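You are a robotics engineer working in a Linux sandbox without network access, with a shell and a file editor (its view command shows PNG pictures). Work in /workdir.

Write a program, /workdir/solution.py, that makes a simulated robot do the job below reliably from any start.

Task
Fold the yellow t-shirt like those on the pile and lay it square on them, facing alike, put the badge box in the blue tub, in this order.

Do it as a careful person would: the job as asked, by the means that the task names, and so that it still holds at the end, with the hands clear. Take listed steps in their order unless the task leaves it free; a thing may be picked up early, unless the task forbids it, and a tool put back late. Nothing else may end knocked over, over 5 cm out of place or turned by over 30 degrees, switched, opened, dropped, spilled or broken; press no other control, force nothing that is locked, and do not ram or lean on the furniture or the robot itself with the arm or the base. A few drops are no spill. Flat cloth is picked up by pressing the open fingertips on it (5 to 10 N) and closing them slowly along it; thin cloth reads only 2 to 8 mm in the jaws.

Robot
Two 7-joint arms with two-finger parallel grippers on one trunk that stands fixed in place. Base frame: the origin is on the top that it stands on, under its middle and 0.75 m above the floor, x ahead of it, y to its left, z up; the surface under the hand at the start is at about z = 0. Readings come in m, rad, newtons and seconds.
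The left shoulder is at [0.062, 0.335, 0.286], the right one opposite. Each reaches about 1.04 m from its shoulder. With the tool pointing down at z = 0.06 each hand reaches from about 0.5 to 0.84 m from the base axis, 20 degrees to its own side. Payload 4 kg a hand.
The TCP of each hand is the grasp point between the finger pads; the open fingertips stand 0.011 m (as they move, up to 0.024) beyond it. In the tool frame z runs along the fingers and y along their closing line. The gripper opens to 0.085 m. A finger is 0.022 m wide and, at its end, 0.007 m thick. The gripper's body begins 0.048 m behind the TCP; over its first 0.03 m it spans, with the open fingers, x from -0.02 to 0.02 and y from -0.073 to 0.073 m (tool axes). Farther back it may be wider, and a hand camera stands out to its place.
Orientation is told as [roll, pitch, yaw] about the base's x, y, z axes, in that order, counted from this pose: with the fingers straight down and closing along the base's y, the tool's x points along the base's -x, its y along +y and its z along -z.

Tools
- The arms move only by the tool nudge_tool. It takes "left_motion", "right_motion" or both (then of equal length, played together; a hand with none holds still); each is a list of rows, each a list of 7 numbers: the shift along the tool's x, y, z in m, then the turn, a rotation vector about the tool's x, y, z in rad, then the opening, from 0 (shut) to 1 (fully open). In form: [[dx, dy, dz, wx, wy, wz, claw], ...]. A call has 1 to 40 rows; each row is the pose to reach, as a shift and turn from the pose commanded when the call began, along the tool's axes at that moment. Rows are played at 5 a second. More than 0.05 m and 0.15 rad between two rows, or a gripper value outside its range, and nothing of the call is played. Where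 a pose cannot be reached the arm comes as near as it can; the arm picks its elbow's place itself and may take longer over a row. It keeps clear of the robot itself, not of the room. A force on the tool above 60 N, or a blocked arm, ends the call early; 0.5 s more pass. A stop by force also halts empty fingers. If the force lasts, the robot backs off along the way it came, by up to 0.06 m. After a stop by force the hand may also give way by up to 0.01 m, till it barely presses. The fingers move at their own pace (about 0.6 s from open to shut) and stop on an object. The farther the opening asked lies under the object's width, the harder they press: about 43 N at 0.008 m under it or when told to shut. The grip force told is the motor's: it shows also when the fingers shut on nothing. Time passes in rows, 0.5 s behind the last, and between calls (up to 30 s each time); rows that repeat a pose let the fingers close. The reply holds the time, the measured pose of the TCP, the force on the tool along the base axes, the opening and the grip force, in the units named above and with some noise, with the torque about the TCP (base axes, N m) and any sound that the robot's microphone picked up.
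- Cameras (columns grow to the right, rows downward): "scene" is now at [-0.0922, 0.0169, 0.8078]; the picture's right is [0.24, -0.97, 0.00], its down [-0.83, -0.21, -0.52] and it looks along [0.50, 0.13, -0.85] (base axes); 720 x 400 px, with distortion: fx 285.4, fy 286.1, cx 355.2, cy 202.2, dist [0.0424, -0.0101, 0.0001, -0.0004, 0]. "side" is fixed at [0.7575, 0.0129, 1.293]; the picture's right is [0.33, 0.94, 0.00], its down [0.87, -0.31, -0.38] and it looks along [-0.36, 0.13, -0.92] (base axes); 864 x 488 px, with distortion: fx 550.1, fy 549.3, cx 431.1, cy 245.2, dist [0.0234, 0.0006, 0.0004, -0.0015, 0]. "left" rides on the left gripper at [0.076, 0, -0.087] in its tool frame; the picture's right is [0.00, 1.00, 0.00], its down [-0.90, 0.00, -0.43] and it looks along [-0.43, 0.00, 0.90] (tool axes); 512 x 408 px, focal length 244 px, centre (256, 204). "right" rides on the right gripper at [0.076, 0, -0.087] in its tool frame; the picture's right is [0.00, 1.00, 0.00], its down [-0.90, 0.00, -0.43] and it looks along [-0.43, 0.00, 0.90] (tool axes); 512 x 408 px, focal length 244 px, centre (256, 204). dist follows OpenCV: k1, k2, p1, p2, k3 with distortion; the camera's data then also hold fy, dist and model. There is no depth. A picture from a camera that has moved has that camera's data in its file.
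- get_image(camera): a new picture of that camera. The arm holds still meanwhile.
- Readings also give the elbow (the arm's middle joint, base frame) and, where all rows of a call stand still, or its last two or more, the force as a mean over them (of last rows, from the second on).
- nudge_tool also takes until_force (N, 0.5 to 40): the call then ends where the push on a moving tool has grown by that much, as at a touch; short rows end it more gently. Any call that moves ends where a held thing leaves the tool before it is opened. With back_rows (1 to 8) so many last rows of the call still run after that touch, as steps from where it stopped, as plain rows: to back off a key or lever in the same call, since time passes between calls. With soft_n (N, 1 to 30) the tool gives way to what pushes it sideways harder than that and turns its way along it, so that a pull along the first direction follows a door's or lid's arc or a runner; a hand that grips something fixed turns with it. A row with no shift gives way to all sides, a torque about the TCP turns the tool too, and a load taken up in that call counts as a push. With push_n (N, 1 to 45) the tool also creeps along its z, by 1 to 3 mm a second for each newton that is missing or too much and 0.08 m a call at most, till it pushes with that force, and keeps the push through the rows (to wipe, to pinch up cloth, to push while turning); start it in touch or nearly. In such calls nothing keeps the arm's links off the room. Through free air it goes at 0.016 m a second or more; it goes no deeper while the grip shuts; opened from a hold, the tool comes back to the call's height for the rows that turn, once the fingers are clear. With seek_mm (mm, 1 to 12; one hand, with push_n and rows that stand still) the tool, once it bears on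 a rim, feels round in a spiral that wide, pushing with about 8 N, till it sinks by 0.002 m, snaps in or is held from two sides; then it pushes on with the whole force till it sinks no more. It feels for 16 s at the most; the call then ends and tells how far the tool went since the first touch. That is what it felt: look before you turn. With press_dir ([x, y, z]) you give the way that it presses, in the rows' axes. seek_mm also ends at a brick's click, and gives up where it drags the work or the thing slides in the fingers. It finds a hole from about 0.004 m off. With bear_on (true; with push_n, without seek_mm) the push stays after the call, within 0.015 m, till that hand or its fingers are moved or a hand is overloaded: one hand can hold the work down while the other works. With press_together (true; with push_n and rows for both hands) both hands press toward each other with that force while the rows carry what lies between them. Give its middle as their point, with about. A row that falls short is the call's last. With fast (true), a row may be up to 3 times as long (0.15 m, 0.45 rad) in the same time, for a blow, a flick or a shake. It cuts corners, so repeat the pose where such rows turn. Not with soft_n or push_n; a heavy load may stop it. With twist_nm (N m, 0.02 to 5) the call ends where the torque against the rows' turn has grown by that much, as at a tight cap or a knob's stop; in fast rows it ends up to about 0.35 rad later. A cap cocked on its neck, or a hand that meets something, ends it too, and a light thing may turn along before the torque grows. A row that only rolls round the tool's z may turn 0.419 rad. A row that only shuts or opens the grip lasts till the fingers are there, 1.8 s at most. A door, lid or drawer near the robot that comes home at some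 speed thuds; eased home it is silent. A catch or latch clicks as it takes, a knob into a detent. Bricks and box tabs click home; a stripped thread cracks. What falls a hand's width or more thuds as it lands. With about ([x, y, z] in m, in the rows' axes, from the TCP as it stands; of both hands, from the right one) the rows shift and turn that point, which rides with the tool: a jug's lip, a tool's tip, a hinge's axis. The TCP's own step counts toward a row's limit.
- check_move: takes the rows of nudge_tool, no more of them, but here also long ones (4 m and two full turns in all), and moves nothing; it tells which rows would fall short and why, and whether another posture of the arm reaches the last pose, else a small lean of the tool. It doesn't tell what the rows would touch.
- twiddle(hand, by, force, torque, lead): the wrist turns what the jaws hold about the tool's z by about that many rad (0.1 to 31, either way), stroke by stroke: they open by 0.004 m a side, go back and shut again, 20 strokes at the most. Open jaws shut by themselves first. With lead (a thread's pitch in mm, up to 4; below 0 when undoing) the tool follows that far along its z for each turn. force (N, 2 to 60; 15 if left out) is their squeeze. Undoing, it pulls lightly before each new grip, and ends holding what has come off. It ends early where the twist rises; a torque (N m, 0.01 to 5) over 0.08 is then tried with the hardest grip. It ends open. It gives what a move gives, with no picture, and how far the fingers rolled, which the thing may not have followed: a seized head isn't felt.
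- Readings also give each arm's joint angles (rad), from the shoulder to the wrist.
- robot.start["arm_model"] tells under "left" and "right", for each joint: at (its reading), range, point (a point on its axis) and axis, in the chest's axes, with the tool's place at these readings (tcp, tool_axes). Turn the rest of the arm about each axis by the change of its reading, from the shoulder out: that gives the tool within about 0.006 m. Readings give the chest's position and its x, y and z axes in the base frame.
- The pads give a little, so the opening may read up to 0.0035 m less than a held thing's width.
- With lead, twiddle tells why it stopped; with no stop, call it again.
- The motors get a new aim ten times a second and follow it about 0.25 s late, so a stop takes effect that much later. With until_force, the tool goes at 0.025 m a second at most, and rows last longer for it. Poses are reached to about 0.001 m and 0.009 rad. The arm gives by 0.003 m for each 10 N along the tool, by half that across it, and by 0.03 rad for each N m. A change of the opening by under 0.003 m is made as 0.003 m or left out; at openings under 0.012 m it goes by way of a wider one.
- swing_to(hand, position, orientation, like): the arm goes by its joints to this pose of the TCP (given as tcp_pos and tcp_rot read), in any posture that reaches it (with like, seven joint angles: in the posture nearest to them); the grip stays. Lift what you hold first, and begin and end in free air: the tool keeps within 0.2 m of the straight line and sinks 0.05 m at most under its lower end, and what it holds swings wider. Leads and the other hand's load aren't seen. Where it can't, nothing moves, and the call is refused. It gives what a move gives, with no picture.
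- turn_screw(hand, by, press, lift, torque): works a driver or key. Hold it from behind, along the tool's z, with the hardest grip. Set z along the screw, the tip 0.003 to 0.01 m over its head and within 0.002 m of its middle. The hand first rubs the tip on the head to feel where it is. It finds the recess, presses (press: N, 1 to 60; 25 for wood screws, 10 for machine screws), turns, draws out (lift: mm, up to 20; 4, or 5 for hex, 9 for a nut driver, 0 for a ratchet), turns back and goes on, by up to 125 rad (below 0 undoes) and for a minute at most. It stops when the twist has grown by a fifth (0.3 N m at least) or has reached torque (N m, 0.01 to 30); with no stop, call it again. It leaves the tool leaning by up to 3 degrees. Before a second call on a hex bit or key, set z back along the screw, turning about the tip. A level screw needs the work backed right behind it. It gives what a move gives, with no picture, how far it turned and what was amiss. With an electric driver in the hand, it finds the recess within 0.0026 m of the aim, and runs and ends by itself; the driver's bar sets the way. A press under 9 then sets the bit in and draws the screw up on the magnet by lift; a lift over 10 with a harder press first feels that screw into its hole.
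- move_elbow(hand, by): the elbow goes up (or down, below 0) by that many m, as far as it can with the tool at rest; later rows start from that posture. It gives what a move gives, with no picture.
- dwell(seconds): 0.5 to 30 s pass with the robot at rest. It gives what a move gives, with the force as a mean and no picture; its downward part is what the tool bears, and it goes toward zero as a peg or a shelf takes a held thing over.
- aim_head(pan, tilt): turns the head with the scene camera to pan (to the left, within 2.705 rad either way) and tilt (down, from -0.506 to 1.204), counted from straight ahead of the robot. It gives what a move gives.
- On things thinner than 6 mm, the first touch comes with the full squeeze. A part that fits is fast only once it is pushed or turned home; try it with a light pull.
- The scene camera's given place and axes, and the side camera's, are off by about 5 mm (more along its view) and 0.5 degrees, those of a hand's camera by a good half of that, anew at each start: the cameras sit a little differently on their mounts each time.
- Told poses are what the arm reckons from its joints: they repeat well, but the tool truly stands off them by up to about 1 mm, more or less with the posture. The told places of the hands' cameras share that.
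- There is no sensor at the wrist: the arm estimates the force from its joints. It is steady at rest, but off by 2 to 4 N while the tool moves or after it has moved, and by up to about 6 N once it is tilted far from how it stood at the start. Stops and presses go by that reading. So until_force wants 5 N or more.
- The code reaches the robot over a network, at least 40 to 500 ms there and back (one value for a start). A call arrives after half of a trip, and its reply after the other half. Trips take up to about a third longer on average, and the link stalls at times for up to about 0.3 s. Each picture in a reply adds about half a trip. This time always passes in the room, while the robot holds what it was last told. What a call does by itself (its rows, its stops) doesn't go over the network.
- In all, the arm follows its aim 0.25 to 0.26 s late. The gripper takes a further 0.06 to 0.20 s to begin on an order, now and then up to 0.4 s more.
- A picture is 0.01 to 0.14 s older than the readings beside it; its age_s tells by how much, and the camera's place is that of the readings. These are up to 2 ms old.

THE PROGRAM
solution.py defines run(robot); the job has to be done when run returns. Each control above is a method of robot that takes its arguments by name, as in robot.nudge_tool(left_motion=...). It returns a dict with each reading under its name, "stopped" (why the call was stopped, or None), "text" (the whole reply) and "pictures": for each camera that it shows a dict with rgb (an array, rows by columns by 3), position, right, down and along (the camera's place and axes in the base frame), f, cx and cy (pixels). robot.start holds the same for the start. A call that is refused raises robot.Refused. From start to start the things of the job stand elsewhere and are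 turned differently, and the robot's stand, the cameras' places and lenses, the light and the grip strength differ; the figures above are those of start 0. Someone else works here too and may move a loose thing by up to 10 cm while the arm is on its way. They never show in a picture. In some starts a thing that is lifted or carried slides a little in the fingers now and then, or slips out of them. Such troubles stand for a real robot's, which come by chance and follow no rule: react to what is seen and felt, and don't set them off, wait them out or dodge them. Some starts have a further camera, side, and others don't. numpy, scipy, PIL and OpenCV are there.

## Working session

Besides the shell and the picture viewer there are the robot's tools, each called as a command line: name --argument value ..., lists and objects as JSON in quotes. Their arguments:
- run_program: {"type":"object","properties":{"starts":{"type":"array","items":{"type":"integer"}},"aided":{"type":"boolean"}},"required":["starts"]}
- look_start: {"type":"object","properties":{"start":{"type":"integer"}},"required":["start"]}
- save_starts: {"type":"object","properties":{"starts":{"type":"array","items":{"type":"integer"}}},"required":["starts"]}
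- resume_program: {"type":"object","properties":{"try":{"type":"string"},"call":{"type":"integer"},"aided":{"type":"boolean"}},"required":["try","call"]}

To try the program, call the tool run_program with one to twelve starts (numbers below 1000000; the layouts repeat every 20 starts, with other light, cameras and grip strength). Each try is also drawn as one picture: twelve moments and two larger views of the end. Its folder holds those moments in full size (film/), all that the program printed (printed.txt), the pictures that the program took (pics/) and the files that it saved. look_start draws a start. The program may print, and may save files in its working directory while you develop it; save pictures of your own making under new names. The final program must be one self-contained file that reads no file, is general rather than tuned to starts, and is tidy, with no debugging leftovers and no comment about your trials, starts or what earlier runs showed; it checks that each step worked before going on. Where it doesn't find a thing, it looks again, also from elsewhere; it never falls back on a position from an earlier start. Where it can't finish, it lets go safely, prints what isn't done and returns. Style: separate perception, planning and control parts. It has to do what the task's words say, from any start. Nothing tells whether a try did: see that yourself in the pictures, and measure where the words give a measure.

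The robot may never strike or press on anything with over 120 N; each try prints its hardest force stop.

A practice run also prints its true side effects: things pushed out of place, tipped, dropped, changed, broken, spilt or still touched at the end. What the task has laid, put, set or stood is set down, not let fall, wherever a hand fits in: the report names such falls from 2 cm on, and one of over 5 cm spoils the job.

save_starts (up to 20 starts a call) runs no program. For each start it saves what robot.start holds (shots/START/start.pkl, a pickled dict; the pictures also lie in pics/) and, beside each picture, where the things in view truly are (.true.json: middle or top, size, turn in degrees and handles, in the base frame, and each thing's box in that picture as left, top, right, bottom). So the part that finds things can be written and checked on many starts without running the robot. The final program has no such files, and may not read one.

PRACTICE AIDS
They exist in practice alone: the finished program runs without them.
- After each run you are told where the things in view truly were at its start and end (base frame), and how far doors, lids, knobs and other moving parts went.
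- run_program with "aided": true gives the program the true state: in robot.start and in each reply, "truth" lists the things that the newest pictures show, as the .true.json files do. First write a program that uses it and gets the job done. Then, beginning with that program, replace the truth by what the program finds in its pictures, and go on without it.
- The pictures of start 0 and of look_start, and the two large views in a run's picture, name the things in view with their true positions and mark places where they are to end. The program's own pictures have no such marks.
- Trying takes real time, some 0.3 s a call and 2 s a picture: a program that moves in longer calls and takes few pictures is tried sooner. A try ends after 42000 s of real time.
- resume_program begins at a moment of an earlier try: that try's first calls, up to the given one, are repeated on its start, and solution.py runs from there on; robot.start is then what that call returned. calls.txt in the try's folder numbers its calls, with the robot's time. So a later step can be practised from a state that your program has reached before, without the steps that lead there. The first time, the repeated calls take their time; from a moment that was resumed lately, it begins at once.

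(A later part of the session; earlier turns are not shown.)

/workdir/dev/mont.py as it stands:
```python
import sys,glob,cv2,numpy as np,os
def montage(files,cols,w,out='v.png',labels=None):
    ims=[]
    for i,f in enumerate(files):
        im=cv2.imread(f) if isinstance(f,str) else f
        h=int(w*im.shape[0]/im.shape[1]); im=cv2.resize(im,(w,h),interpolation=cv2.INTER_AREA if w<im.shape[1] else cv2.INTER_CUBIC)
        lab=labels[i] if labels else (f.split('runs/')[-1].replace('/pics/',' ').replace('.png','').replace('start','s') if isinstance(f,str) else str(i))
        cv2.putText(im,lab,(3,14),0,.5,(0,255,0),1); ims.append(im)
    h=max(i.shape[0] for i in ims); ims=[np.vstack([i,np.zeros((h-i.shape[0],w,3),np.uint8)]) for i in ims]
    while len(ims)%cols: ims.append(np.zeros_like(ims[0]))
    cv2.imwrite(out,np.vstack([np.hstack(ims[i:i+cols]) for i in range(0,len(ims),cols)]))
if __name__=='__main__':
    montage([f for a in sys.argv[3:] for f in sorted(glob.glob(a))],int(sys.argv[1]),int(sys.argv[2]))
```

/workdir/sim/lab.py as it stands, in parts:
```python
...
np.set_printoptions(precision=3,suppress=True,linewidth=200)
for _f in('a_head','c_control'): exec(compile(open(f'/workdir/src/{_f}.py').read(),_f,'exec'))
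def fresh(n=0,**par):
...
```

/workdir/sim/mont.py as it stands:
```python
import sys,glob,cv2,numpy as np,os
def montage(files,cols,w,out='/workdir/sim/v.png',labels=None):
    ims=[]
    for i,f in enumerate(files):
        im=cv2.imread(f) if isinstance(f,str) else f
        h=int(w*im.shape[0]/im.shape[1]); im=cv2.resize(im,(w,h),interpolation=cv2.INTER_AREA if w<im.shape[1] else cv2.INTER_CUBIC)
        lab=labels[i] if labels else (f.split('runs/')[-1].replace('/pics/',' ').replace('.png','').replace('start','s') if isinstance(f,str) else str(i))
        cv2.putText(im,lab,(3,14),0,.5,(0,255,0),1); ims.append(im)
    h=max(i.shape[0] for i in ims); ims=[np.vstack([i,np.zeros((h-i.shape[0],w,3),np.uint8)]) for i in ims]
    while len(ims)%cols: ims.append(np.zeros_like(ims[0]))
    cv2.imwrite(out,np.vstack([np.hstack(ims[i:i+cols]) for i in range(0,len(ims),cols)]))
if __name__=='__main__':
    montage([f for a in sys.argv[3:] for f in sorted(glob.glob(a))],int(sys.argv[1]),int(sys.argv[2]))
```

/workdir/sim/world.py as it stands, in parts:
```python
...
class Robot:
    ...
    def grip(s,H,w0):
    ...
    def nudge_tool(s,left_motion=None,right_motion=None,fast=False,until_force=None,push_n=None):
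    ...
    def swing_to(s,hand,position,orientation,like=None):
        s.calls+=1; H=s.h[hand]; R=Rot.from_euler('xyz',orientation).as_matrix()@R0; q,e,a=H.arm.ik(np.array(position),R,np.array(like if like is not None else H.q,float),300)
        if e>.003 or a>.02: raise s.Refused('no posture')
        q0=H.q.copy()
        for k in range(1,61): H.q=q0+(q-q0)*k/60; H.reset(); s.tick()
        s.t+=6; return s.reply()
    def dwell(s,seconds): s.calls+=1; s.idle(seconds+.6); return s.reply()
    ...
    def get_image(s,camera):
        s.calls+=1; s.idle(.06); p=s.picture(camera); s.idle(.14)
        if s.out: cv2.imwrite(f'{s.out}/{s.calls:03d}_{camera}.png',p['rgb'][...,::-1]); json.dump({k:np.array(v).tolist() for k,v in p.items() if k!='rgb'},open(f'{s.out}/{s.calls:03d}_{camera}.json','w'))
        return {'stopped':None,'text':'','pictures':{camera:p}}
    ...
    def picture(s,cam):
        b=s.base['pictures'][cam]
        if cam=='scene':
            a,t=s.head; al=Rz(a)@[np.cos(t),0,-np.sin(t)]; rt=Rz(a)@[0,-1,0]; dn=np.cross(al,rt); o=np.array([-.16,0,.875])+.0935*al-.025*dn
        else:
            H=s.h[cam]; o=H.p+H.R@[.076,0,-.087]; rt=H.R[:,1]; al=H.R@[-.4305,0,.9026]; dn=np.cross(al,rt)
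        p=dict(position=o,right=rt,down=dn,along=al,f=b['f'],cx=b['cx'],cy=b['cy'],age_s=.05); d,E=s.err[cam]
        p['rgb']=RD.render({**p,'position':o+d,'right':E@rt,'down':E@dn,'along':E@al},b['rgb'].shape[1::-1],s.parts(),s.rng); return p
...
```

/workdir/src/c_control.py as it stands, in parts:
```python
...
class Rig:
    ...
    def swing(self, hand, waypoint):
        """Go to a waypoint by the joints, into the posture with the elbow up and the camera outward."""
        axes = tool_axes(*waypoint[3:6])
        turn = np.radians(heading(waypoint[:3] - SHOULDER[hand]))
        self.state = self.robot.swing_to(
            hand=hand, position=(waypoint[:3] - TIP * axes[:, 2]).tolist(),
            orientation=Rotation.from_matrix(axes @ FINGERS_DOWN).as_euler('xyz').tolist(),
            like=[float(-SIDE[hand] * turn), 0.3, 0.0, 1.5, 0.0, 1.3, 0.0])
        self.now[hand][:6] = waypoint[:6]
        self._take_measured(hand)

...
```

View /workdir/sim/v.png

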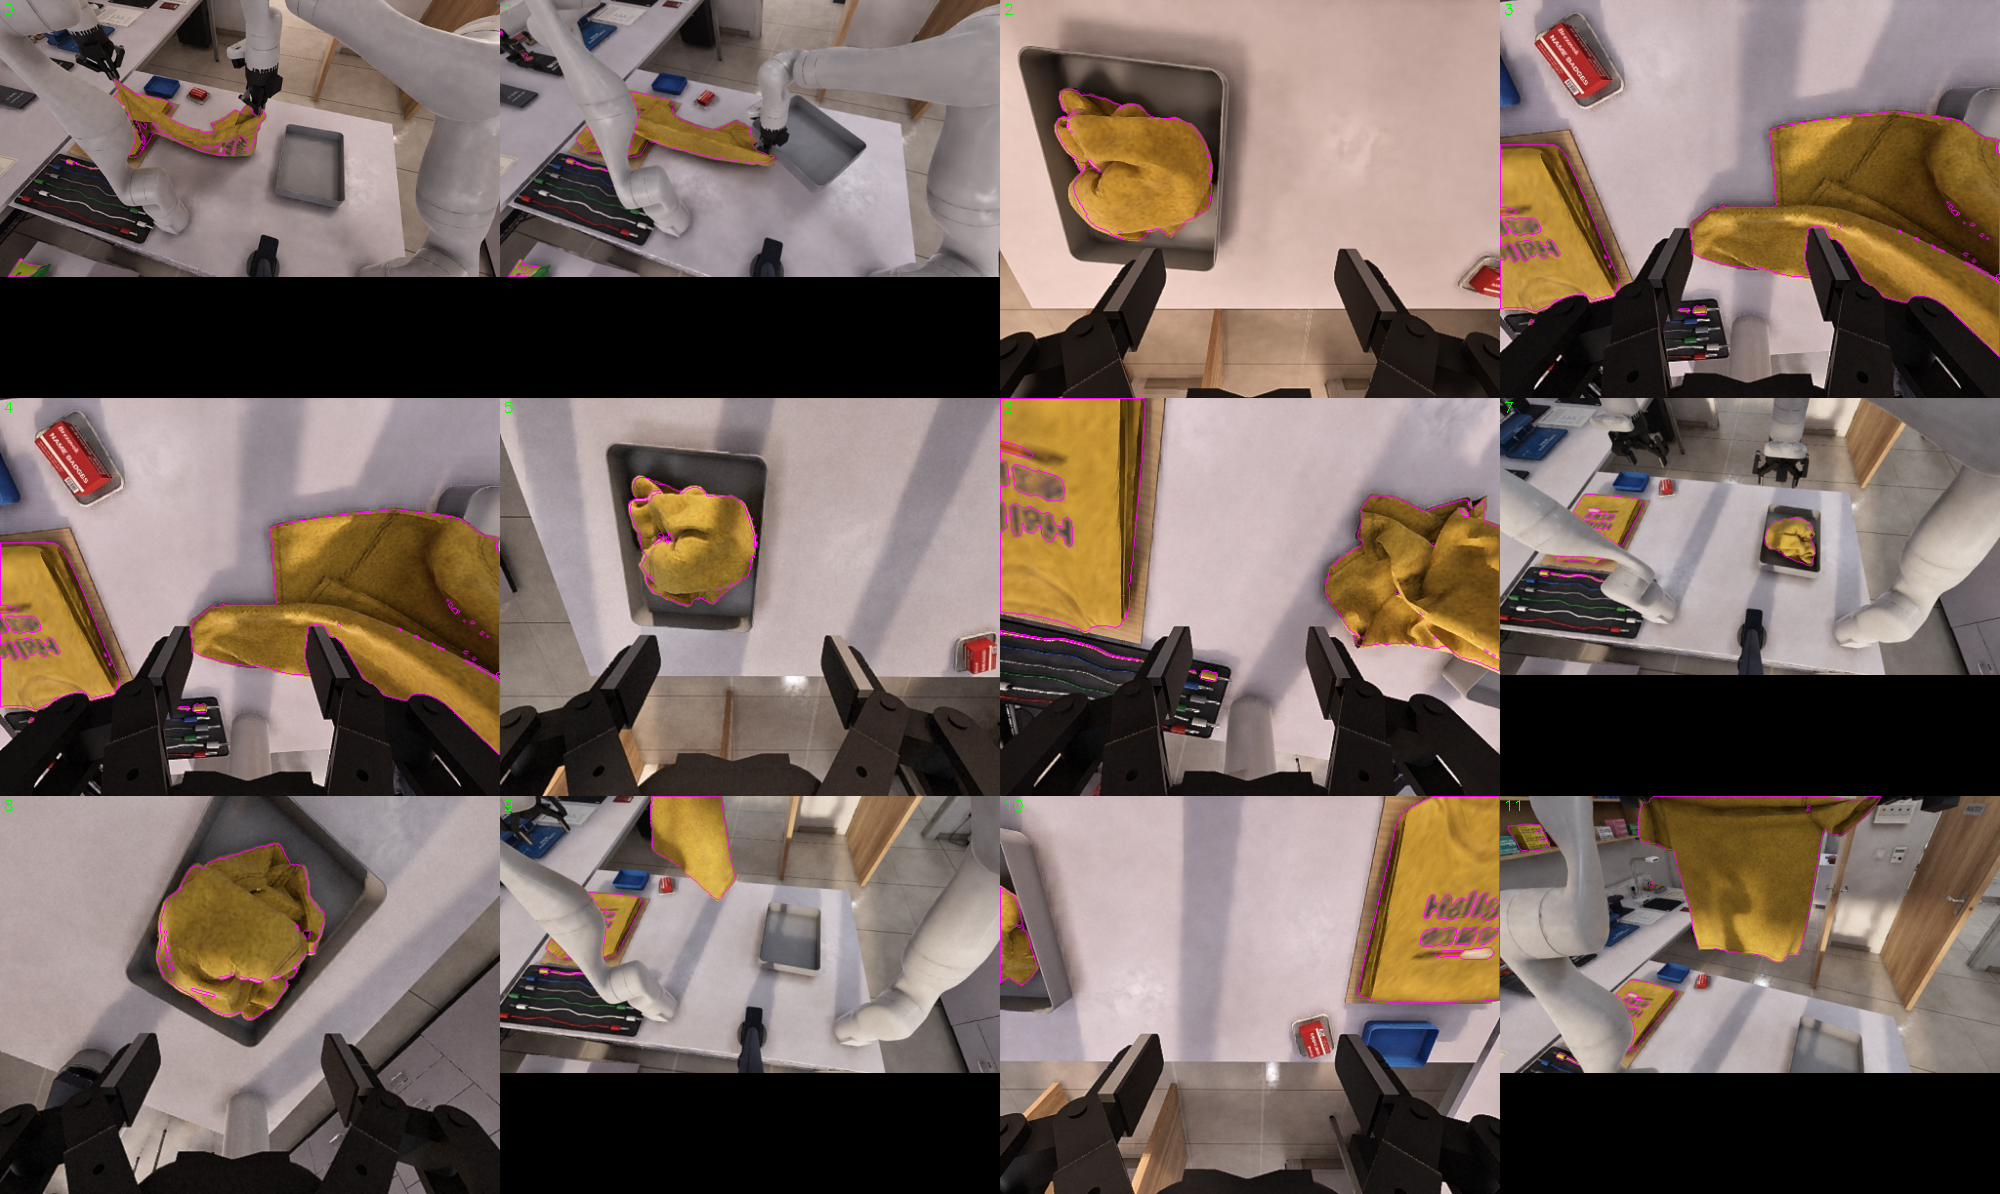

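```bash
cd /workdir/src; cp a_head.py ../sim/old_a_head.py; cp c_control.py ../sim/old_c_control.py; sed -i "s#open(f'/workdir/src/{_f}.py')#open(f'/workdir/sim/old_{_f}.py')#" ../sim/lab.py
cat > a_head.py <<'EOF'
"""Fold the yellow t-shirt onto the pile, then put the badge box in the blue tub.

The shirt is lifted and regripped by its lowest point until it hangs from two opposite corners. It
is laid out flat with the print up, and its lower half is folded under. Then it is pinched along one
side fold and let down on the pile in a zigzag, which tucks both sides under. The basket, the pile's
board and the box's tray are slid aside as far as the work needs, and slid back afterwards.

Lengths are in m and angles in degrees, in the base frame, unless said otherwise.
"""
import cv2
import numpy as np
from scipy import ndimage
from scipy.optimize import least_squares, minimize
from scipy.spatial.transform import Rotation

# ================================================================ what is known beforehand

HANDS = ('left', 'right')
OTHER = {'left': 'right', 'right': 'left'}
SIDE = {'left': 1, 'right': -1}
SHOULDER = {hand: np.array([0.06, 0.33 * SIDE[hand], 0.286]) for hand in HANDS}
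HEAD = np.array([-0.16, 0.0, 0.875])
FINGERS_DOWN = np.diag([-1.0, 1.0, -1.0])
OPEN = 0.085
FINGER_WIDTH = 0.022
TIP = 0.024                     # shut fingertips beyond the TCP
UPPER_ARM, FOREARM, WRIST_TO_TIP = 0.421, 0.314, 0.334
WRIST_REACH = (0.30, 0.705)     # easy distances from shoulder to wrist
WRIST_BEND, WRIST_ROLL = 103.0, 150.0
ROW_TIME = 0.2

TABLE = np.array([[0.0, -0.44], [0.74, 0.92]])      # nearest right and farthest left corner
BASKET = (0.31, 0.24, 0.06)
BOX = (0.075, 0.05, 0.03)
TRAY = (0.105, 0.085, 0.009)
TUB = (0.15, 0.11, 0.035)
FLOOR_THICKNESS = 0.004         # of the tray and the tub
BOARD_MARGIN = 0.017            # the board stands out this far beside the pile

# Half the outline of the flat shirt as (u, v): u from the middle outward, v from the neck downward.
PATTERN = np.array([(0.0, 0.03), (0.04, 0.024), (0.074, 0.0), (0.201, 0.055), (0.367, 0.174),
                    (0.275, 0.298), (0.24, 0.281), (0.232, 0.45), (0.228, 0.675)])
NECK, SLEEVE_TIP, ARMPIT, HEM_CORNER = PATTERN[[2, 4, 6, 8]]
SHIRT_LENGTH = HEM_CORNER[1]


class Trouble(Exception):
    """A step did not work out."""


# ================================================================ geometry

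def norm(vector):
    return float(np.linalg.norm(vector))


def unit(vector):
    return np.asarray(vector, float) / (norm(vector) + 1e-12)


def heading(vector):
    return float(np.degrees(np.arctan2(vector[1], vector[0])))


def direction(angle):
    return np.array([np.cos(np.radians(angle)), np.sin(np.radians(angle))])


def wrap(angle, period=360.0):
    return (angle + period / 2) % period - period / 2


def at_height(points, z):
    points = np.asarray(points, float)[..., :2]
    return np.concatenate([points, np.full(points.shape[:-1] + (1,), float(z))], -1)


def along_outline(corners, spacing):
    """Evenly spaced points on a closed polygon."""
    sides = zip(corners, np.roll(corners, -1, 0))
    return np.vstack([np.linspace(a, b, max(1, round(norm(b - a) / spacing)), endpoint=False) for a, b in sides])


class Place:
    """A flat thing's own axes on the table: the first points to `angle`, the second to its left."""

    def __init__(self, x, y, angle):
        self.origin = np.array([x, y], float)
        self.angle = float(angle)
        self.axes = np.array([direction(angle), direction(angle + 90)])

    def world(self, points):
        return self.origin + np.asarray(points, float) @ self.axes

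    def local(self, points):
        return (np.asarray(points, float)[..., :2] - self.origin) @ self.axes.T


class Block(Place):
    """An upright box-shaped thing."""

    def __init__(self, x, y, angle, size, foot=0.0):
        super().__init__(x, y, angle)
        self.size = np.array(size, float)
        self.foot, self.top = foot, foot + size[2]

    def corners(self, margin=0.0):
        return self.world(np.array([(1, 1), (-1, 1), (-1, -1), (1, -1)]) * (self.size[:2] / 2 + margin))

    def vertices(self, margin=0.0):
        return np.vstack([at_height(self.corners(margin), z) for z in (self.foot, self.top + margin)])

    def covers(self, points, margin=0.0):
        return (abs(self.local(points)) < self.size[:2] / 2 + margin).all(-1)


def shirt_outline(length=SHIRT_LENGTH):
    """The flat shirt's outline down to a given length."""
    half = np.vstack([PATTERN[:7], [(side_seam(length), length)]])
    return np.vstack([half, half[:0:-1] * (-1, 1)])


def side_seam(v):
    return float(np.interp(v, PATTERN[6:, 1], PATTERN[6:, 0]))


def top_edge(u):
    return float(np.interp(abs(u), PATTERN[:5, 0], PATTERN[:5, 1]))


EOF
cat > b_perception.py <<'EOF'
# ================================================================ perception

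CELL = 0.002


def yellowness(rgb):
    r, g, b = np.moveaxis(rgb, -1, 0)
    return (np.minimum(r, g) - b) / (np.maximum(r, g) + 10) * (g < 1.1 * r)


def is_yellow(rgb):
    return yellowness(rgb) > 0.3


def is_red(rgb):
    r, g, b = np.moveaxis(rgb, -1, 0)
    return (r > 1.7 * g + 8) & (r > 1.6 * b + 8) & (g - b < 0.3 * (r - b))


def is_blue(rgb):
    r, g, b = np.moveaxis(rgb, -1, 0)
    return (b > 1.7 * r + 8) & (b > 1.15 * g)


def largest_patch(mask, least=1):
    """The largest connected patch of a mask; empty if it has fewer than `least` cells."""
    labels, count = ndimage.label(mask)
    sizes = np.bincount(labels.ravel(), minlength=2)[1:]
    return labels == (1 + sizes.argmax() if count and sizes.max() >= least else -1)


def grid(low, high, cell):
    """Points of the table's plane, indexed by x and then y."""
    return np.stack(np.meshgrid(*(np.arange(a, b, cell) for a, b in zip(low, high)), indexing='ij'), -1)


def fill_polygon(shape, corners):
    """A mask of the polygon whose corners are given as (row, column)."""
    mask = np.zeros(shape, np.uint8)
    cv2.fillPoly(mask, [np.rint(corners[:, ::-1] * 16).astype(np.int32)], 1, shift=4)
    return mask > 0


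def overlap(a, b):
    return (a & b).sum() / max((a | b).sum(), 1)


class View:
    """A picture with its camera. `clear` tells the pixels that none of the robot's limbs hides."""

    def __init__(self, camera, picture, limbs):
        self.on_hand = camera in HANDS
        self.rgb = cv2.GaussianBlur(np.asarray(picture['rgb'], np.float32), (0, 0), 0.7)
        self.position = np.array(picture['position'], float)
        self.axes = np.array([picture['right'], picture['down'], picture['along']], float)
        self.focal = np.array([picture['f'], picture.get('fy', picture['f'])], float)
        self.centre = np.array([picture['cx'], picture['cy']], float)
        self.distortion = picture.get('dist', np.zeros(5))
        self.clear = np.ones(self.rgb.shape[:2], np.uint8)
        if self.on_hand:
            self.clear[int(self.centre[1] + 0.115 * self.focal[1]):] = 0
        for a, b, radius in limbs:
            for point in np.linspace(a, b, 16):
                depth = (point - self.position) @ self.axes[2]
                if depth > radius:
                    x, y = self.project(point)
                    swell = norm(point - self.position) / depth
                    cv2.circle(self.clear, (int(x), int(y)), int(self.focal[0] * radius * swell / depth), 0, -1)

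    def project(self, points):
        local = (np.asarray(points, float) - self.position) @ self.axes.T
        x, y = np.moveaxis(np.clip(local[..., :2] / np.maximum(local[..., 2:], 1e-6), -20, 20), -1, 0)
        k1, k2, p1, p2, k3 = self.distortion
        square = np.minimum(x * x + y * y, 3.5)
        gain = 1 + square * (k1 + square * (k2 + square * k3))
        return np.stack([x * gain + 2 * p1 * x * y + p2 * (square + 2 * x * x),
                         y * gain + 2 * p2 * x * y + p1 * (square + 2 * y * y)], -1) * self.focal + self.centre

    def sample(self, points, image=None):
        """The picture's colours, or another image's values, at a two-dimensional array of points."""
        pixels = self.project(points).astype(np.float32)
        return cv2.remap(self.rgb if image is None else image, pixels, None, cv2.INTER_LINEAR)

    def sees(self, points):
        return self.sample(points, self.clear.astype(np.float32)) > 0.99

    def silhouette(self, vertices):
        hull = cv2.convexHull(self.project(vertices).astype(np.float32))[:, 0]
        return fill_polygon(self.clear.shape, hull[:, ::-1])

    def without(self, block):
        """The picture with a block blacked out."""
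        return self.rgb * ~self.silhouette(block.vertices(0.012))[..., None]


# ---------------------------------------------------------------- rigid things

def find_block(view, colour, size, foot, zone, free_size=False):
    """Fit a block's silhouette to the largest patch of a colour within a zone of the table, or None."""
    low, high = np.maximum(zone[0], TABLE[0]), np.minimum(zone[1], TABLE[1] + 0.02)
    points = grid(low, high, CELL)
    tops = at_height(points, foot + size[2])
    coloured = colour(view.sample(tops)) & view.sees(tops)
    closed = ndimage.binary_closing(np.pad(coloured, 6), iterations=5)[6:-6, 6:-6]
    patch = largest_patch(ndimage.binary_opening(closed, iterations=3), 0.3 * size[0] * size[1] / CELL ** 2)
    if not patch.any():
        return None
    hull = cv2.convexHull(points[patch & coloured].astype(np.float32))[:, 0]
    angles = np.radians(np.arange(0, 360, 5))
    normals = np.c_[np.cos(angles), np.sin(angles)]
    extents = (hull @ normals.T).max(0) + CELL / 2

    def block(p):
        return Block(p[0], p[1], p[2], (*p[3:], size[2]) if free_size else size, foot)

    def misfit(p):
        rays = block(p).vertices() - view.position
        seen = view.position[:2] + rays[:, :2] * (tops[0, 0, 2] - view.position[2]) / rays[:, 2:]
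        return (seen @ normals.T).max(0) - extents

    starts = [[*hull.mean(0), angle, *(size[:2] if free_size else ())] for angle in (-60, 0, 60)]
    best = min((least_squares(misfit, start, loss='soft_l1', f_scale=0.002, x_scale='jac') for start in starts),
               key=lambda result: result.cost)
    found = block([*best.x[:2], wrap(best.x[2], 180), *best.x[3:]])
    whole = view.sees(at_height(found.corners(0.004), found.top)[None]).all()
    return found if whole and np.median(abs(best.fun)) < 0.006 else None


def find_rim(view, size, near, reach, angles):
    """The rectangular rim near a point along which the picture gets darker inward, or None."""
    cell = 0.003 if size[0] > 0.2 else 0.0015
    extent = reach + norm(size[:2]) / 2 + 0.01
    points = at_height(grid(near - extent, near + extent, cell), size[2])
    shade = np.log(view.sample(points).max(-1) + 10)
    slopes = [ndimage.gaussian_filter(shade, 1.0, order=order) for order in ((1, 0), (0, 1))]
    usable = ndimage.binary_erosion(view.sees(points), iterations=3) & ~ndimage.binary_dilation(
        is_red(view.sample(points)) | is_yellow(view.sample(points)), iterations=3)
    steps = np.arange(-reach, reach + 1e-9, cell)
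    first = int(round((extent - reach) / cell))
    best = (0.0, None)
    for angle in angles:
        corners = Block(0, 0, angle, size).corners()
        scores = []
        for a, b in zip(corners, np.roll(corners, -1, 0)):
            outward = unit(a + b)
            edge = (np.clip((slopes[0] * outward[0] + slopes[1] * outward[1]) / 0.03, -0.3, 1) * usable)
            cells = np.rint(np.linspace(0.88 * a + 0.12 * b, 0.12 * a + 0.88 * b, 20) / cell).astype(int) + first
            scores.append(np.mean([edge[i:i + len(steps), j:j + len(steps)] for i, j in cells], 0))
        score = np.mean(scores, 0)
        i, j = np.unravel_index(score.argmax(), score.shape)
        if score[i, j] > best[0]:
            best = (score[i, j], Block(near[0] + steps[i], near[1] + steps[j], angle, size))
    return best[1] if best[0] > 0.4 else None


def collar_direction(view, pile):
    """Where the collars on the pile point: from the red in the print's stripe to its lettering."""
    points = at_height(pile.world(grid(-0.38 * pile.size[:2], 0.38 * pile.size[:2], CELL)), pile.top)
    colours = view.sample(points)
    ink = ndimage.binary_opening(~is_yellow(colours))
    stripe = largest_patch(colours[..., 0] > 1.9 * colours[..., 1], 10)
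    if not ink.any() or not stripe.any():
        return None
    return pile.angle + 180 * (pile.local(points[ink].mean(0))[0] < pile.local(points[stripe].mean(0))[0])


# ---------------------------------------------------------------- the hanging shirt

def hanging_cloth(view, grip, pile):
    """The points that look like cloth on the upright plane through a grip that faces the camera."""
    across = direction(heading(grip - view.position) + 90)
    plane = grid((-0.25, 0.04), (0.25, grip[2]), 0.003)
    points = np.dstack([grip[:2] + plane[..., :1] * across, plane[..., 1]])
    return points[largest_patch(ndimage.binary_opening(is_yellow(view.sample(points, view.without(pile)))), 60)]


def lowest_part(cloth, rise):
    """The middle of the lowest lobe of hanging cloth, `rise` above its end."""
    end = cloth[cloth[:, 2] < cloth[:, 2].min() + 0.004].mean(0)
    level = cloth[abs(cloth[:, 2] - end[2] - rise) < 0.004]
    apart = np.linalg.norm(level - end, axis=1)
    return level[apart < apart.min() + 0.012].mean(0)


def hanging_tip(level_view, head_view, grip, pile, rise):
    """Where to grip the lowest lobe: a level view gives the line to it, the head how far along."""
    cloth = hanging_cloth(level_view, grip, pile)
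    if not len(cloth):
        return None
    spot = lowest_part(cloth, rise)
    offsets = np.arange(-0.14, 0.14, 0.002)
    line = spot + np.outer(offsets, unit(spot - level_view.position))
    for slack in (0.0, 0.01, 0.025):
        hits = is_yellow(head_view.sample(line[None] + (0, 0, slack), head_view.without(pile)))
        run = np.flatnonzero(largest_patch(hits[0], 4))
        if len(run):
            return line[min((run[0] + run[-1]) // 2, run[0] + 12)]
    return None


# ---------------------------------------------------------------- the shirt on the table

class Cloth:
    """The shirt on the table as seen from above, each spot taken from the best view of it."""

    def __init__(self, views, pile, height=0.004):
        self.points = grid(*TABLE, CELL)
        points = at_height(self.points, height)
        colours = np.zeros(points.shape, np.float32)
        coarseness = np.full(points.shape[:2], np.inf)
        for view in views:
            distance = np.linalg.norm(points - view.position, axis=-1) * (1 if view.on_hand else 10)
            better = view.sees(points) & (distance < coarseness)
            colours[better] = view.sample(points, view.without(pile))[better]
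            coarseness[better] = distance[better]
        self.seen = np.isfinite(coarseness)
        yellow = ndimage.binary_opening(is_yellow(colours), iterations=2)
        self.mask = ndimage.binary_fill_holes(largest_patch(yellow, 0.004 / CELL ** 2))
        self.ink = ndimage.binary_opening(self.mask & ~yellow & self.seen)
        self.area = self.mask.sum() * CELL ** 2
        outside = np.pad(self.seen & ~self.mask, 1)
        self.outside_by = CELL * (ndimage.distance_transform_edt(~self.mask)
                                  - ndimage.distance_transform_edt(~outside)[1:-1, 1:-1])
        self.sure = ndimage.binary_erosion(self.seen, iterations=3)

    def _read(self, layer, points):
        cells = (np.asarray(points, float) - TABLE[0]) / CELL
        return ndimage.map_coordinates(layer, np.atleast_2d(cells).T, output=float, order=1, mode='nearest')

    def distance(self, points):
        """How far points lie outside the cloth; negative on it."""
        return self._read(self.outside_by, points)

    def thickest_spot(self):
        return self.points.reshape(-1, 2)[ndimage.distance_transform_edt(self.mask).argmax()]

    def edge(self, point, outward, reach=0.06):
        """Where the cloth ends on the way outward through a point."""
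        line = point + np.outer(np.arange(reach, -reach, -0.001), outward)
        return line[np.argmax(np.r_[self.distance(line)[:-1] < 0, True])]

    def cover(self, polygons, step=1):
        """The seen cells that polygons cover, on every `step`-th cell."""
        seen = self.seen[::step, ::step]
        masks = [fill_polygon(seen.shape, (polygon - TABLE[0]) / (CELL * step)) for polygon in polygons]
        return np.any(masks, 0) & seen

    def match(self, polygons):
        return overlap(self.cover(polygons, 3), self.mask[::3, ::3])

    def snap(self, place, outline):
        """Shift and turn a place till the given points of its outline lie on the cloth's edge."""
        outline = outline[self._read(self.sure.view(np.uint8), place.world(outline)) > 0.5]
        if len(outline) < 12:
            return place
        pivot = outline.mean(0)
        first = np.r_[place.world(pivot), place.angle]

        def moved(p):
            return Place(*Place(*p).world(-pivot), p[2])

        def misfit(p):
            return np.r_[self.distance(moved(p).world(outline)), (p - first) * (0.05, 0.05, 0.0003)]

        best = first
        for scale in (0.015, 0.004):
            best = least_squares(misfit, best, loss='cauchy', f_scale=scale, x_scale=(1, 1, 200)).x
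        return moved(best)

    def find(self, outline):
        """The place at which an outline fits best, and how well it fits."""
        middle = grid(outline.min(0), outline.max(0), 0.01).reshape(-1, 2)
        middle = middle[[cv2.pointPolygonTest(outline.astype(np.float32), p, False) > 0 for p in middle]].mean(0)
        centre = self.points[self.mask].mean(0)
        places = [Place(*Place(*centre, angle).world(-middle), angle) for angle in range(0, 360, 5)]
        places.sort(key=lambda place: -self.match([place.world(outline)]))
        rivals = [place for place in places if abs(wrap(place.angle - places[0].angle)) > 90]
        places = [self.snap(place, along_outline(outline, 0.01)) for place in (places[0], rivals[0])]
        return max(((place, self.match([place.world(outline)])) for place in places), key=lambda pair: pair[1])

    def shows_print(self, place):
        u, v = place.local(self.points[self.ink]).T
        return ((abs(u) < 0.11) & (abs(v - 0.21) < 0.09)).sum() * CELL ** 2 > 0.0015

    def missing(self, place, points):
        """How far the farthest of the shirt's given points lies outside the cloth."""
        return self.distance(place.world(points)).max()


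def doubled_outline(place, point, line):
    """The two leaves of a shirt that is folded along a line through a point toward the line's right."""
    outline = place.world(along_outline(shirt_outline(), 0.02))
    leftward = direction(line + 90)
    offset = ((outline - point) @ leftward)[:, None]
    return [outline - np.maximum(offset, 0) * leftward, outline - (offset + np.maximum(offset, 0)) * leftward]


def find_doubled_shirt(cloth, grips):
    """Fit a shirt that lies folded beyond the line between two grips, one of them on a hem corner.

    Gives the match, the hand at the hem, the place of the leaf with that corner's side seam, the
    sign of u on that side, and the angle between the seam and the fold.
    """
    line = heading(grips['left'] - grips['right'])
    fits = []
    for hand in HANDS:
        side = SIDE[hand]
        corner = (HEM_CORNER - 0.015) * (side, 1)

        def place(p):
            angle = line - 90 * side + side * p[2]
            return Place(*Place(*(grips[hand][:2] + p[:2] / 1000), angle).world(-corner), angle)

        def mismatch(p):
            return (norm(p[:2]) / 150) ** 2 - cloth.match(doubled_outline(place(p), grips[hand][:2], line))

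        start = min((np.array([0.0, 0.0, angle]) for angle in range(10, 61, 5)), key=mismatch)
        best = minimize(mismatch, start, method='Nelder-Mead',
                        options={'initial_simplex': start + np.vstack([np.zeros(3), np.diag([20, 20, 4])]),
                                 'xatol': 1, 'fatol': 0.002})
        fits.append((-best.fun, hand, place(best.x), side, best.x[2]))
    return max(fits, key=lambda fit: fit[0])


EOF
cat > c_planning.py <<'EOF'
# ================================================================ planning
# A waypoint holds the place of the shut fingertips, the azimuth that the fingers point to, their
# dip below level, their roll, and the gap between the jaws. With no roll the jaws close along a
# level line and the camera is on top or on the far side. Yaw is where the camera's side points
# when the tool is set upright; the jaws close across it.

def tool_axes(azimuth, dip, roll):
    a, d = np.radians([azimuth, dip])
    z = np.array([np.cos(d) * np.cos(a), np.cos(d) * np.sin(a), -np.sin(d)])
    x = np.array([np.sin(d) * np.cos(a), np.sin(d) * np.sin(a), np.cos(d)])
    return np.stack([x, np.cross(z, x), z], 1) @ Rotation.from_rotvec([0, 0, np.radians(roll)]).as_matrix()


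def tip_shortfall(gap):
    """How far the fingertips stand back from their shut place at this gap."""
    return float(np.interp(gap, [0.013, 0.029, 0.042, 0.059, 0.072, 0.085], [0, 0.0004, 0.002, 0.005, 0.0083, 0.013]))


def outward(hand, point):
    return heading(np.asarray(point)[:2] - SHOULDER[hand][:2])


def steepest_dip(hand, point, azimuth, lean=125.0):
    """The dip nearest to upright that keeps the wrist in easy reach, and by how much that fails."""
    dips = np.arange(90 - lean, 90.1 + min(lean, 35), 0.5)
    d = np.radians(dips)
    fingers = np.c_[np.outer(np.cos(d), direction(azimuth)), -np.sin(d)]
    wrists = np.asarray(point) - WRIST_TO_TIP * fingers - SHOULDER[hand]
    reach = np.linalg.norm(wrists, axis=1)
    level = np.linalg.norm(wrists[:, :2], axis=1)
    at_wrist = np.arccos(np.clip((reach ** 2 + FOREARM ** 2 - UPPER_ARM ** 2) / (2 * reach * FOREARM), -1, 1))
    slope = np.arctan2(wrists[:, 2], level) - at_wrist
    forearms = np.c_[wrists[:, :2] * (np.cos(slope) / level)[:, None], np.sin(slope)]
    bend = np.degrees(np.arccos(np.clip((forearms * fingers).sum(1), -1, 1)))
    excess = (np.maximum(np.maximum(reach - WRIST_REACH[1], WRIST_REACH[0] - reach), 0)
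              + 0.0035 * np.maximum(bend - WRIST_BEND, 0))
    best = np.argmin(excess * 1e5 + abs(dips - 90))
    return float(dips[best]), float(excess[best])


def upright(hand, point, yaw=None, gap=0.0):
    """The waypoint at a point with the tool as upright as the arm allows."""
    azimuth = outward(hand, point)
    roll = 0.0 if yaw is None else np.clip(azimuth - yaw, -WRIST_ROLL, WRIST_ROLL)
    return np.array([*point, azimuth, steepest_dip(hand, point, azimuth)[0], roll, gap], float)


def level(point, azimuth, gap=0.0):
    return np.array([*point, azimuth, 0.0, 0.0, gap], float)


def shifted(waypoint, by=(0, 0, 0), gap=None):
    return np.r_[waypoint[:3] + by, waypoint[3:6], waypoint[6] if gap is None else gap]


def easy_yaw(hand, point, yaw):
    """Of a yaw and its opposite, the one that needs less roll."""
    return outward(hand, point) + wrap(yaw - outward(hand, point), 180)


def touching(hand, point, yaw, gap):
    """The waypoint with both open fingertips just on a level point, as near to a yaw as reach allows."""
    for turn in sorted(range(-90, 91, 10), key=abs):
        azimuth = easy_yaw(hand, point, yaw + turn)
        dip, excess = steepest_dip(hand, point, azimuth, lean=25.0)
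        if excess < 0.008:
            fingers = tool_axes(azimuth, dip, 0)[:, 2]
            edge = (0, 0, FINGER_WIDTH / 2 * abs(np.cos(np.radians(dip))))
            return np.array([*(point + tip_shortfall(gap) * fingers + edge), azimuth, dip, azimuth - yaw - turn, gap])
    raise Trouble('a spot on the table is out of reach')


def resample(keys, rows, calm):
    """One key a row along straight legs. `calm` rows are averaged, so hanging cloth does not swing."""
    times = np.r_[0, np.cumsum(rows)]
    count = max(1, int(np.ceil(times[-1] - 1e-6)))
    track = np.array([np.interp(np.linspace(0, times[-1], count + 1)[1:], times, column) for column in keys.T]).T
    padded = np.vstack([keys[:1]] * (calm - 1) + [track] + [keys[-1:]] * (calm - 1))
    return np.array([padded[i:i + calm].mean(0) for i in range(count + calm - 1)])


class Hold:
    """Two hands that keep a line of cloth taut.

    A stance is the line's middle and its heading from the right hand to the left one.
    """

    def __init__(self, waypoints):
        left, right = waypoints['left'], waypoints['right']
        self.stance = np.r_[(left[:3] + right[:3]) / 2, wrap(heading(left - right) - 90) + 90]
        self.span = norm((left - right)[:2])
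        self.twist = {hand: waypoints[hand][3] - waypoints[hand][5] - self.stance[3] for hand in HANDS}

    def waypoints(self, stance):
        half = np.r_[direction(stance[3]), 0] * self.span / 2
        return {hand: upright(hand, stance[:3] + SIDE[hand] * half, stance[3] + self.twist[hand]) for hand in HANDS}

    def tracks(self, stances, speed, calm):
        keys = np.array([self.stance, *stances], float)
        steps = np.diff(keys, axis=0)
        travel = np.linalg.norm(steps[:, :3], axis=1) + abs(np.radians(steps[:, 3])) * max(self.span / 2, 0.25)
        rows = [self.waypoints(stance) for stance in resample(keys, travel / (speed * ROW_TIME) + 1e-6, calm)]
        return {hand: np.array([row[hand] for row in rows]) for hand in HANDS}


EOF
cat > d_control.py <<'EOF'
# ================================================================ control

class Rig:
    """Both arms and the head, driven through waypoints."""

    def __init__(self, robot):
        self.robot = robot
        self.state = robot.start
        self.now = {}
        for hand in HANDS:
            self.now[hand] = np.array([0, 0, 0, 0, 90, 180, min(self.gap(hand), OPEN)], float)
            self._adopt_measured(hand)

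    def gap(self, hand):
        return float(self.state[hand + '_width'])

    def holds_cloth(self, hand):
        return self.now[hand][6] == 0 and self.gap(hand) > 0.0007

    def force(self, hand):
        return np.array(self.state[hand + '_force'], float)

    def tip(self, hand):
        return self.now[hand][:3].copy()

    def _measured(self, hand):
        axes = Rotation.from_euler('xyz', self.state[hand + '_tcp_rot']).as_matrix() @ FINGERS_DOWN
        return np.array(self.state[hand + '_tcp_pos']) + TIP * axes[:, 2], axes

    def _adopt_measured(self, hand):
        tip, axes = self._measured(hand)
        guess = self.now[hand][3:6].copy()

        def misfit(angles):
            return np.r_[Rotation.from_matrix(axes.T @ tool_axes(*angles)).as_rotvec(), 5e-4 * (angles - guess)]

        self.now[hand] = np.r_[tip, least_squares(misfit, guess).x, self.now[hand][6]]

    def swing(self, hand, waypoint):
        """Go to a waypoint by the joints, into the posture with the elbow up."""
        axes = tool_axes(*waypoint[3:6])
        self.state = self.robot.swing_to(
            hand=hand, position=(waypoint[:3] - TIP * axes[:, 2]).tolist(),
            orientation=Rotation.from_matrix(axes @ FINGERS_DOWN).as_euler('xyz').tolist(),
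            like=[-float(np.radians(waypoint[3])) * SIDE[hand], 0.3, 0.0, 1.5, 0.0, 1.3, 0.0])
        self.now[hand] = np.r_[waypoint[:6], self.now[hand][6]]
        self._adopt_measured(hand)

    def _rows(self, hand, track):
        """Rows for nudge_tool, and whether they are too long for plain rows."""
        track = np.vstack([self.now[hand], track])
        axes = np.array([tool_axes(*waypoint[3:6]) for waypoint in track])
        tcps = track[:, :3] - TIP * axes[:, :, 2]
        turns = Rotation.from_matrix(axes[0].T @ axes)
        too_long = (np.linalg.norm(np.diff(tcps, axis=0), axis=1).max() > 0.049
                    or (turns[:-1].inv() * turns[1:]).magnitude().max() > 0.145)
        rows = np.c_[(tcps - tcps[0]) @ axes[0], turns.as_rotvec(), np.clip(track[:, 6] / OPEN, 0, 1)]
        return rows[1:].tolist(), bool(too_long)

    def _split_sharp_turns(self, tracks):
        """The tracks with rows put in wherever one row would turn a tool too far."""
        full = {hand: np.vstack([self.now[hand], track]) for hand, track in tracks.items()}
        turns = [Rotation.from_matrix([tool_axes(*waypoint[3:6]) for waypoint in track]) for track in full.values()]
        parts = np.ceil(np.max([(r[:-1].inv() * r[1:]).magnitude() for r in turns], 0) / 0.36 + 1e-9)
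        return {hand: resample(track, parts, 1) for hand, track in full.items()}

    def play(self, tracks, **options):
        """Play one waypoint a row; tell whether the hands arrived. Options go to nudge_tool."""
        tracks = self._split_sharp_turns(tracks)
        for first in range(0, len(next(iter(tracks.values()))), 40):
            arguments = dict(options)
            for hand, track in tracks.items():
                arguments[hand + '_motion'], too_long = self._rows(hand, track[first:first + 40])
                if too_long:
                    arguments['fast'] = True
            self.state = self.robot.nudge_tool(**arguments)
            arrived = not self.state['stopped']
            for hand, track in tracks.items():
                self.now[hand] = track[first:first + 40][-1].copy()
                tip, axes = self._measured(hand)
                askew = Rotation.from_matrix(axes.T @ tool_axes(*self.now[hand][3:6])).magnitude()
                arrived = arrived and norm(tip - self.tip(hand)) < 0.015 and askew < 0.08
            for hand in tracks:
                astray = norm(self._measured(hand)[0] - self.tip(hand)) > 0.003 and norm(self.force(hand)) < 4
                if options or astray or not arrived:
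                    self._adopt_measured(hand)
            if not arrived:
                return False
        return True

    def try_move(self, *legs, speed=0.4, calm=1, **options):
        """Play legs in turn. A leg maps hands to waypoints and may set its 'speed' and least 'rows'."""
        hands = [hand for hand in HANDS if any(hand in leg for leg in legs)]
        keys, rows = [np.array([self.now[hand] for hand in hands])], []
        for leg in legs:
            keys.append(np.array([leg.get(hand, last) for hand, last in zip(hands, keys[-1])]))
            step = keys[-1] - keys[-2]
            turn = abs(np.c_[step[:, 3:6], step[:, 3] - step[:, 5]]).max()
            travel = np.linalg.norm(step[:, :3], axis=1).max() / (leg.get('speed', speed) * ROW_TIME)
            rows.append(np.ceil(max(leg.get('rows', 1), travel, turn / 16) - 1e-6))
        track = resample(np.reshape(keys, (len(keys), -1)), rows, calm)
        return self.play({hand: track[:, 7 * i:7 * i + 7] for i, hand in enumerate(hands)}, **options)

    def move(self, *legs, **options):
        if not self.try_move(*legs, **options):
            raise Trouble('an arm did not get to its place')

    def carry(self, hold, *stances, speed=0.3, calm=6):
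        """Take a two-handed hold through stances, easing in from the tools' present poses."""
        tracks = hold.tracks(stances, speed, calm)
        for hand, track in tracks.items():
            fade = np.linspace(1, 0, min(len(track), 8) + 1)[1:, None]
            track[:len(fade), :6] += fade * (self.now[hand] - hold.waypoints(hold.stance)[hand])[:6]
        hold.stance = np.array(stances[-1], float)
        if not self.play(tracks):
            raise Trouble('the hands did not get to their place with the shirt')

    def wait(self, seconds):
        self.state = self.robot.dwell(seconds=seconds)

    def _limbs(self, camera):
        """Capsules round the parts of the arms that may stand in a camera's way."""
        limbs = []
        for hand in HANDS:
            if hand != camera:
                tip, axes = self._measured(hand)
                elbow, wrist = np.array(self.state[hand + '_elbow']), tip - WRIST_TO_TIP * axes[:, 2]
                palm = tip - 0.11 * axes[:, 2]
                limbs += [(at_height(SHOULDER[hand], 0), SHOULDER[hand], 0.06), (SHOULDER[hand], elbow, 0.075),
                          (elbow, wrist, 0.07), (wrist, palm, 0.06), (palm, palm + 0.08 * axes[:, 0], 0.06),
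                          (palm, tip - 0.02 * axes[:, 2], 0.04 + self.gap(hand) / 2)]
        return limbs

    def look(self, camera):
        return View(camera, self.robot.get_image(camera=camera)['pictures'][camera], self._limbs(camera))

    def aim_head(self, point):
        offset = np.asarray(point, float) - HEAD
        self.state = self.robot.aim_head(pan=float(np.arctan2(offset[1], offset[0])),
                                         tilt=float(np.arctan2(-offset[2], norm(offset[:2]))))


EOF
```

```text
(no output)
```

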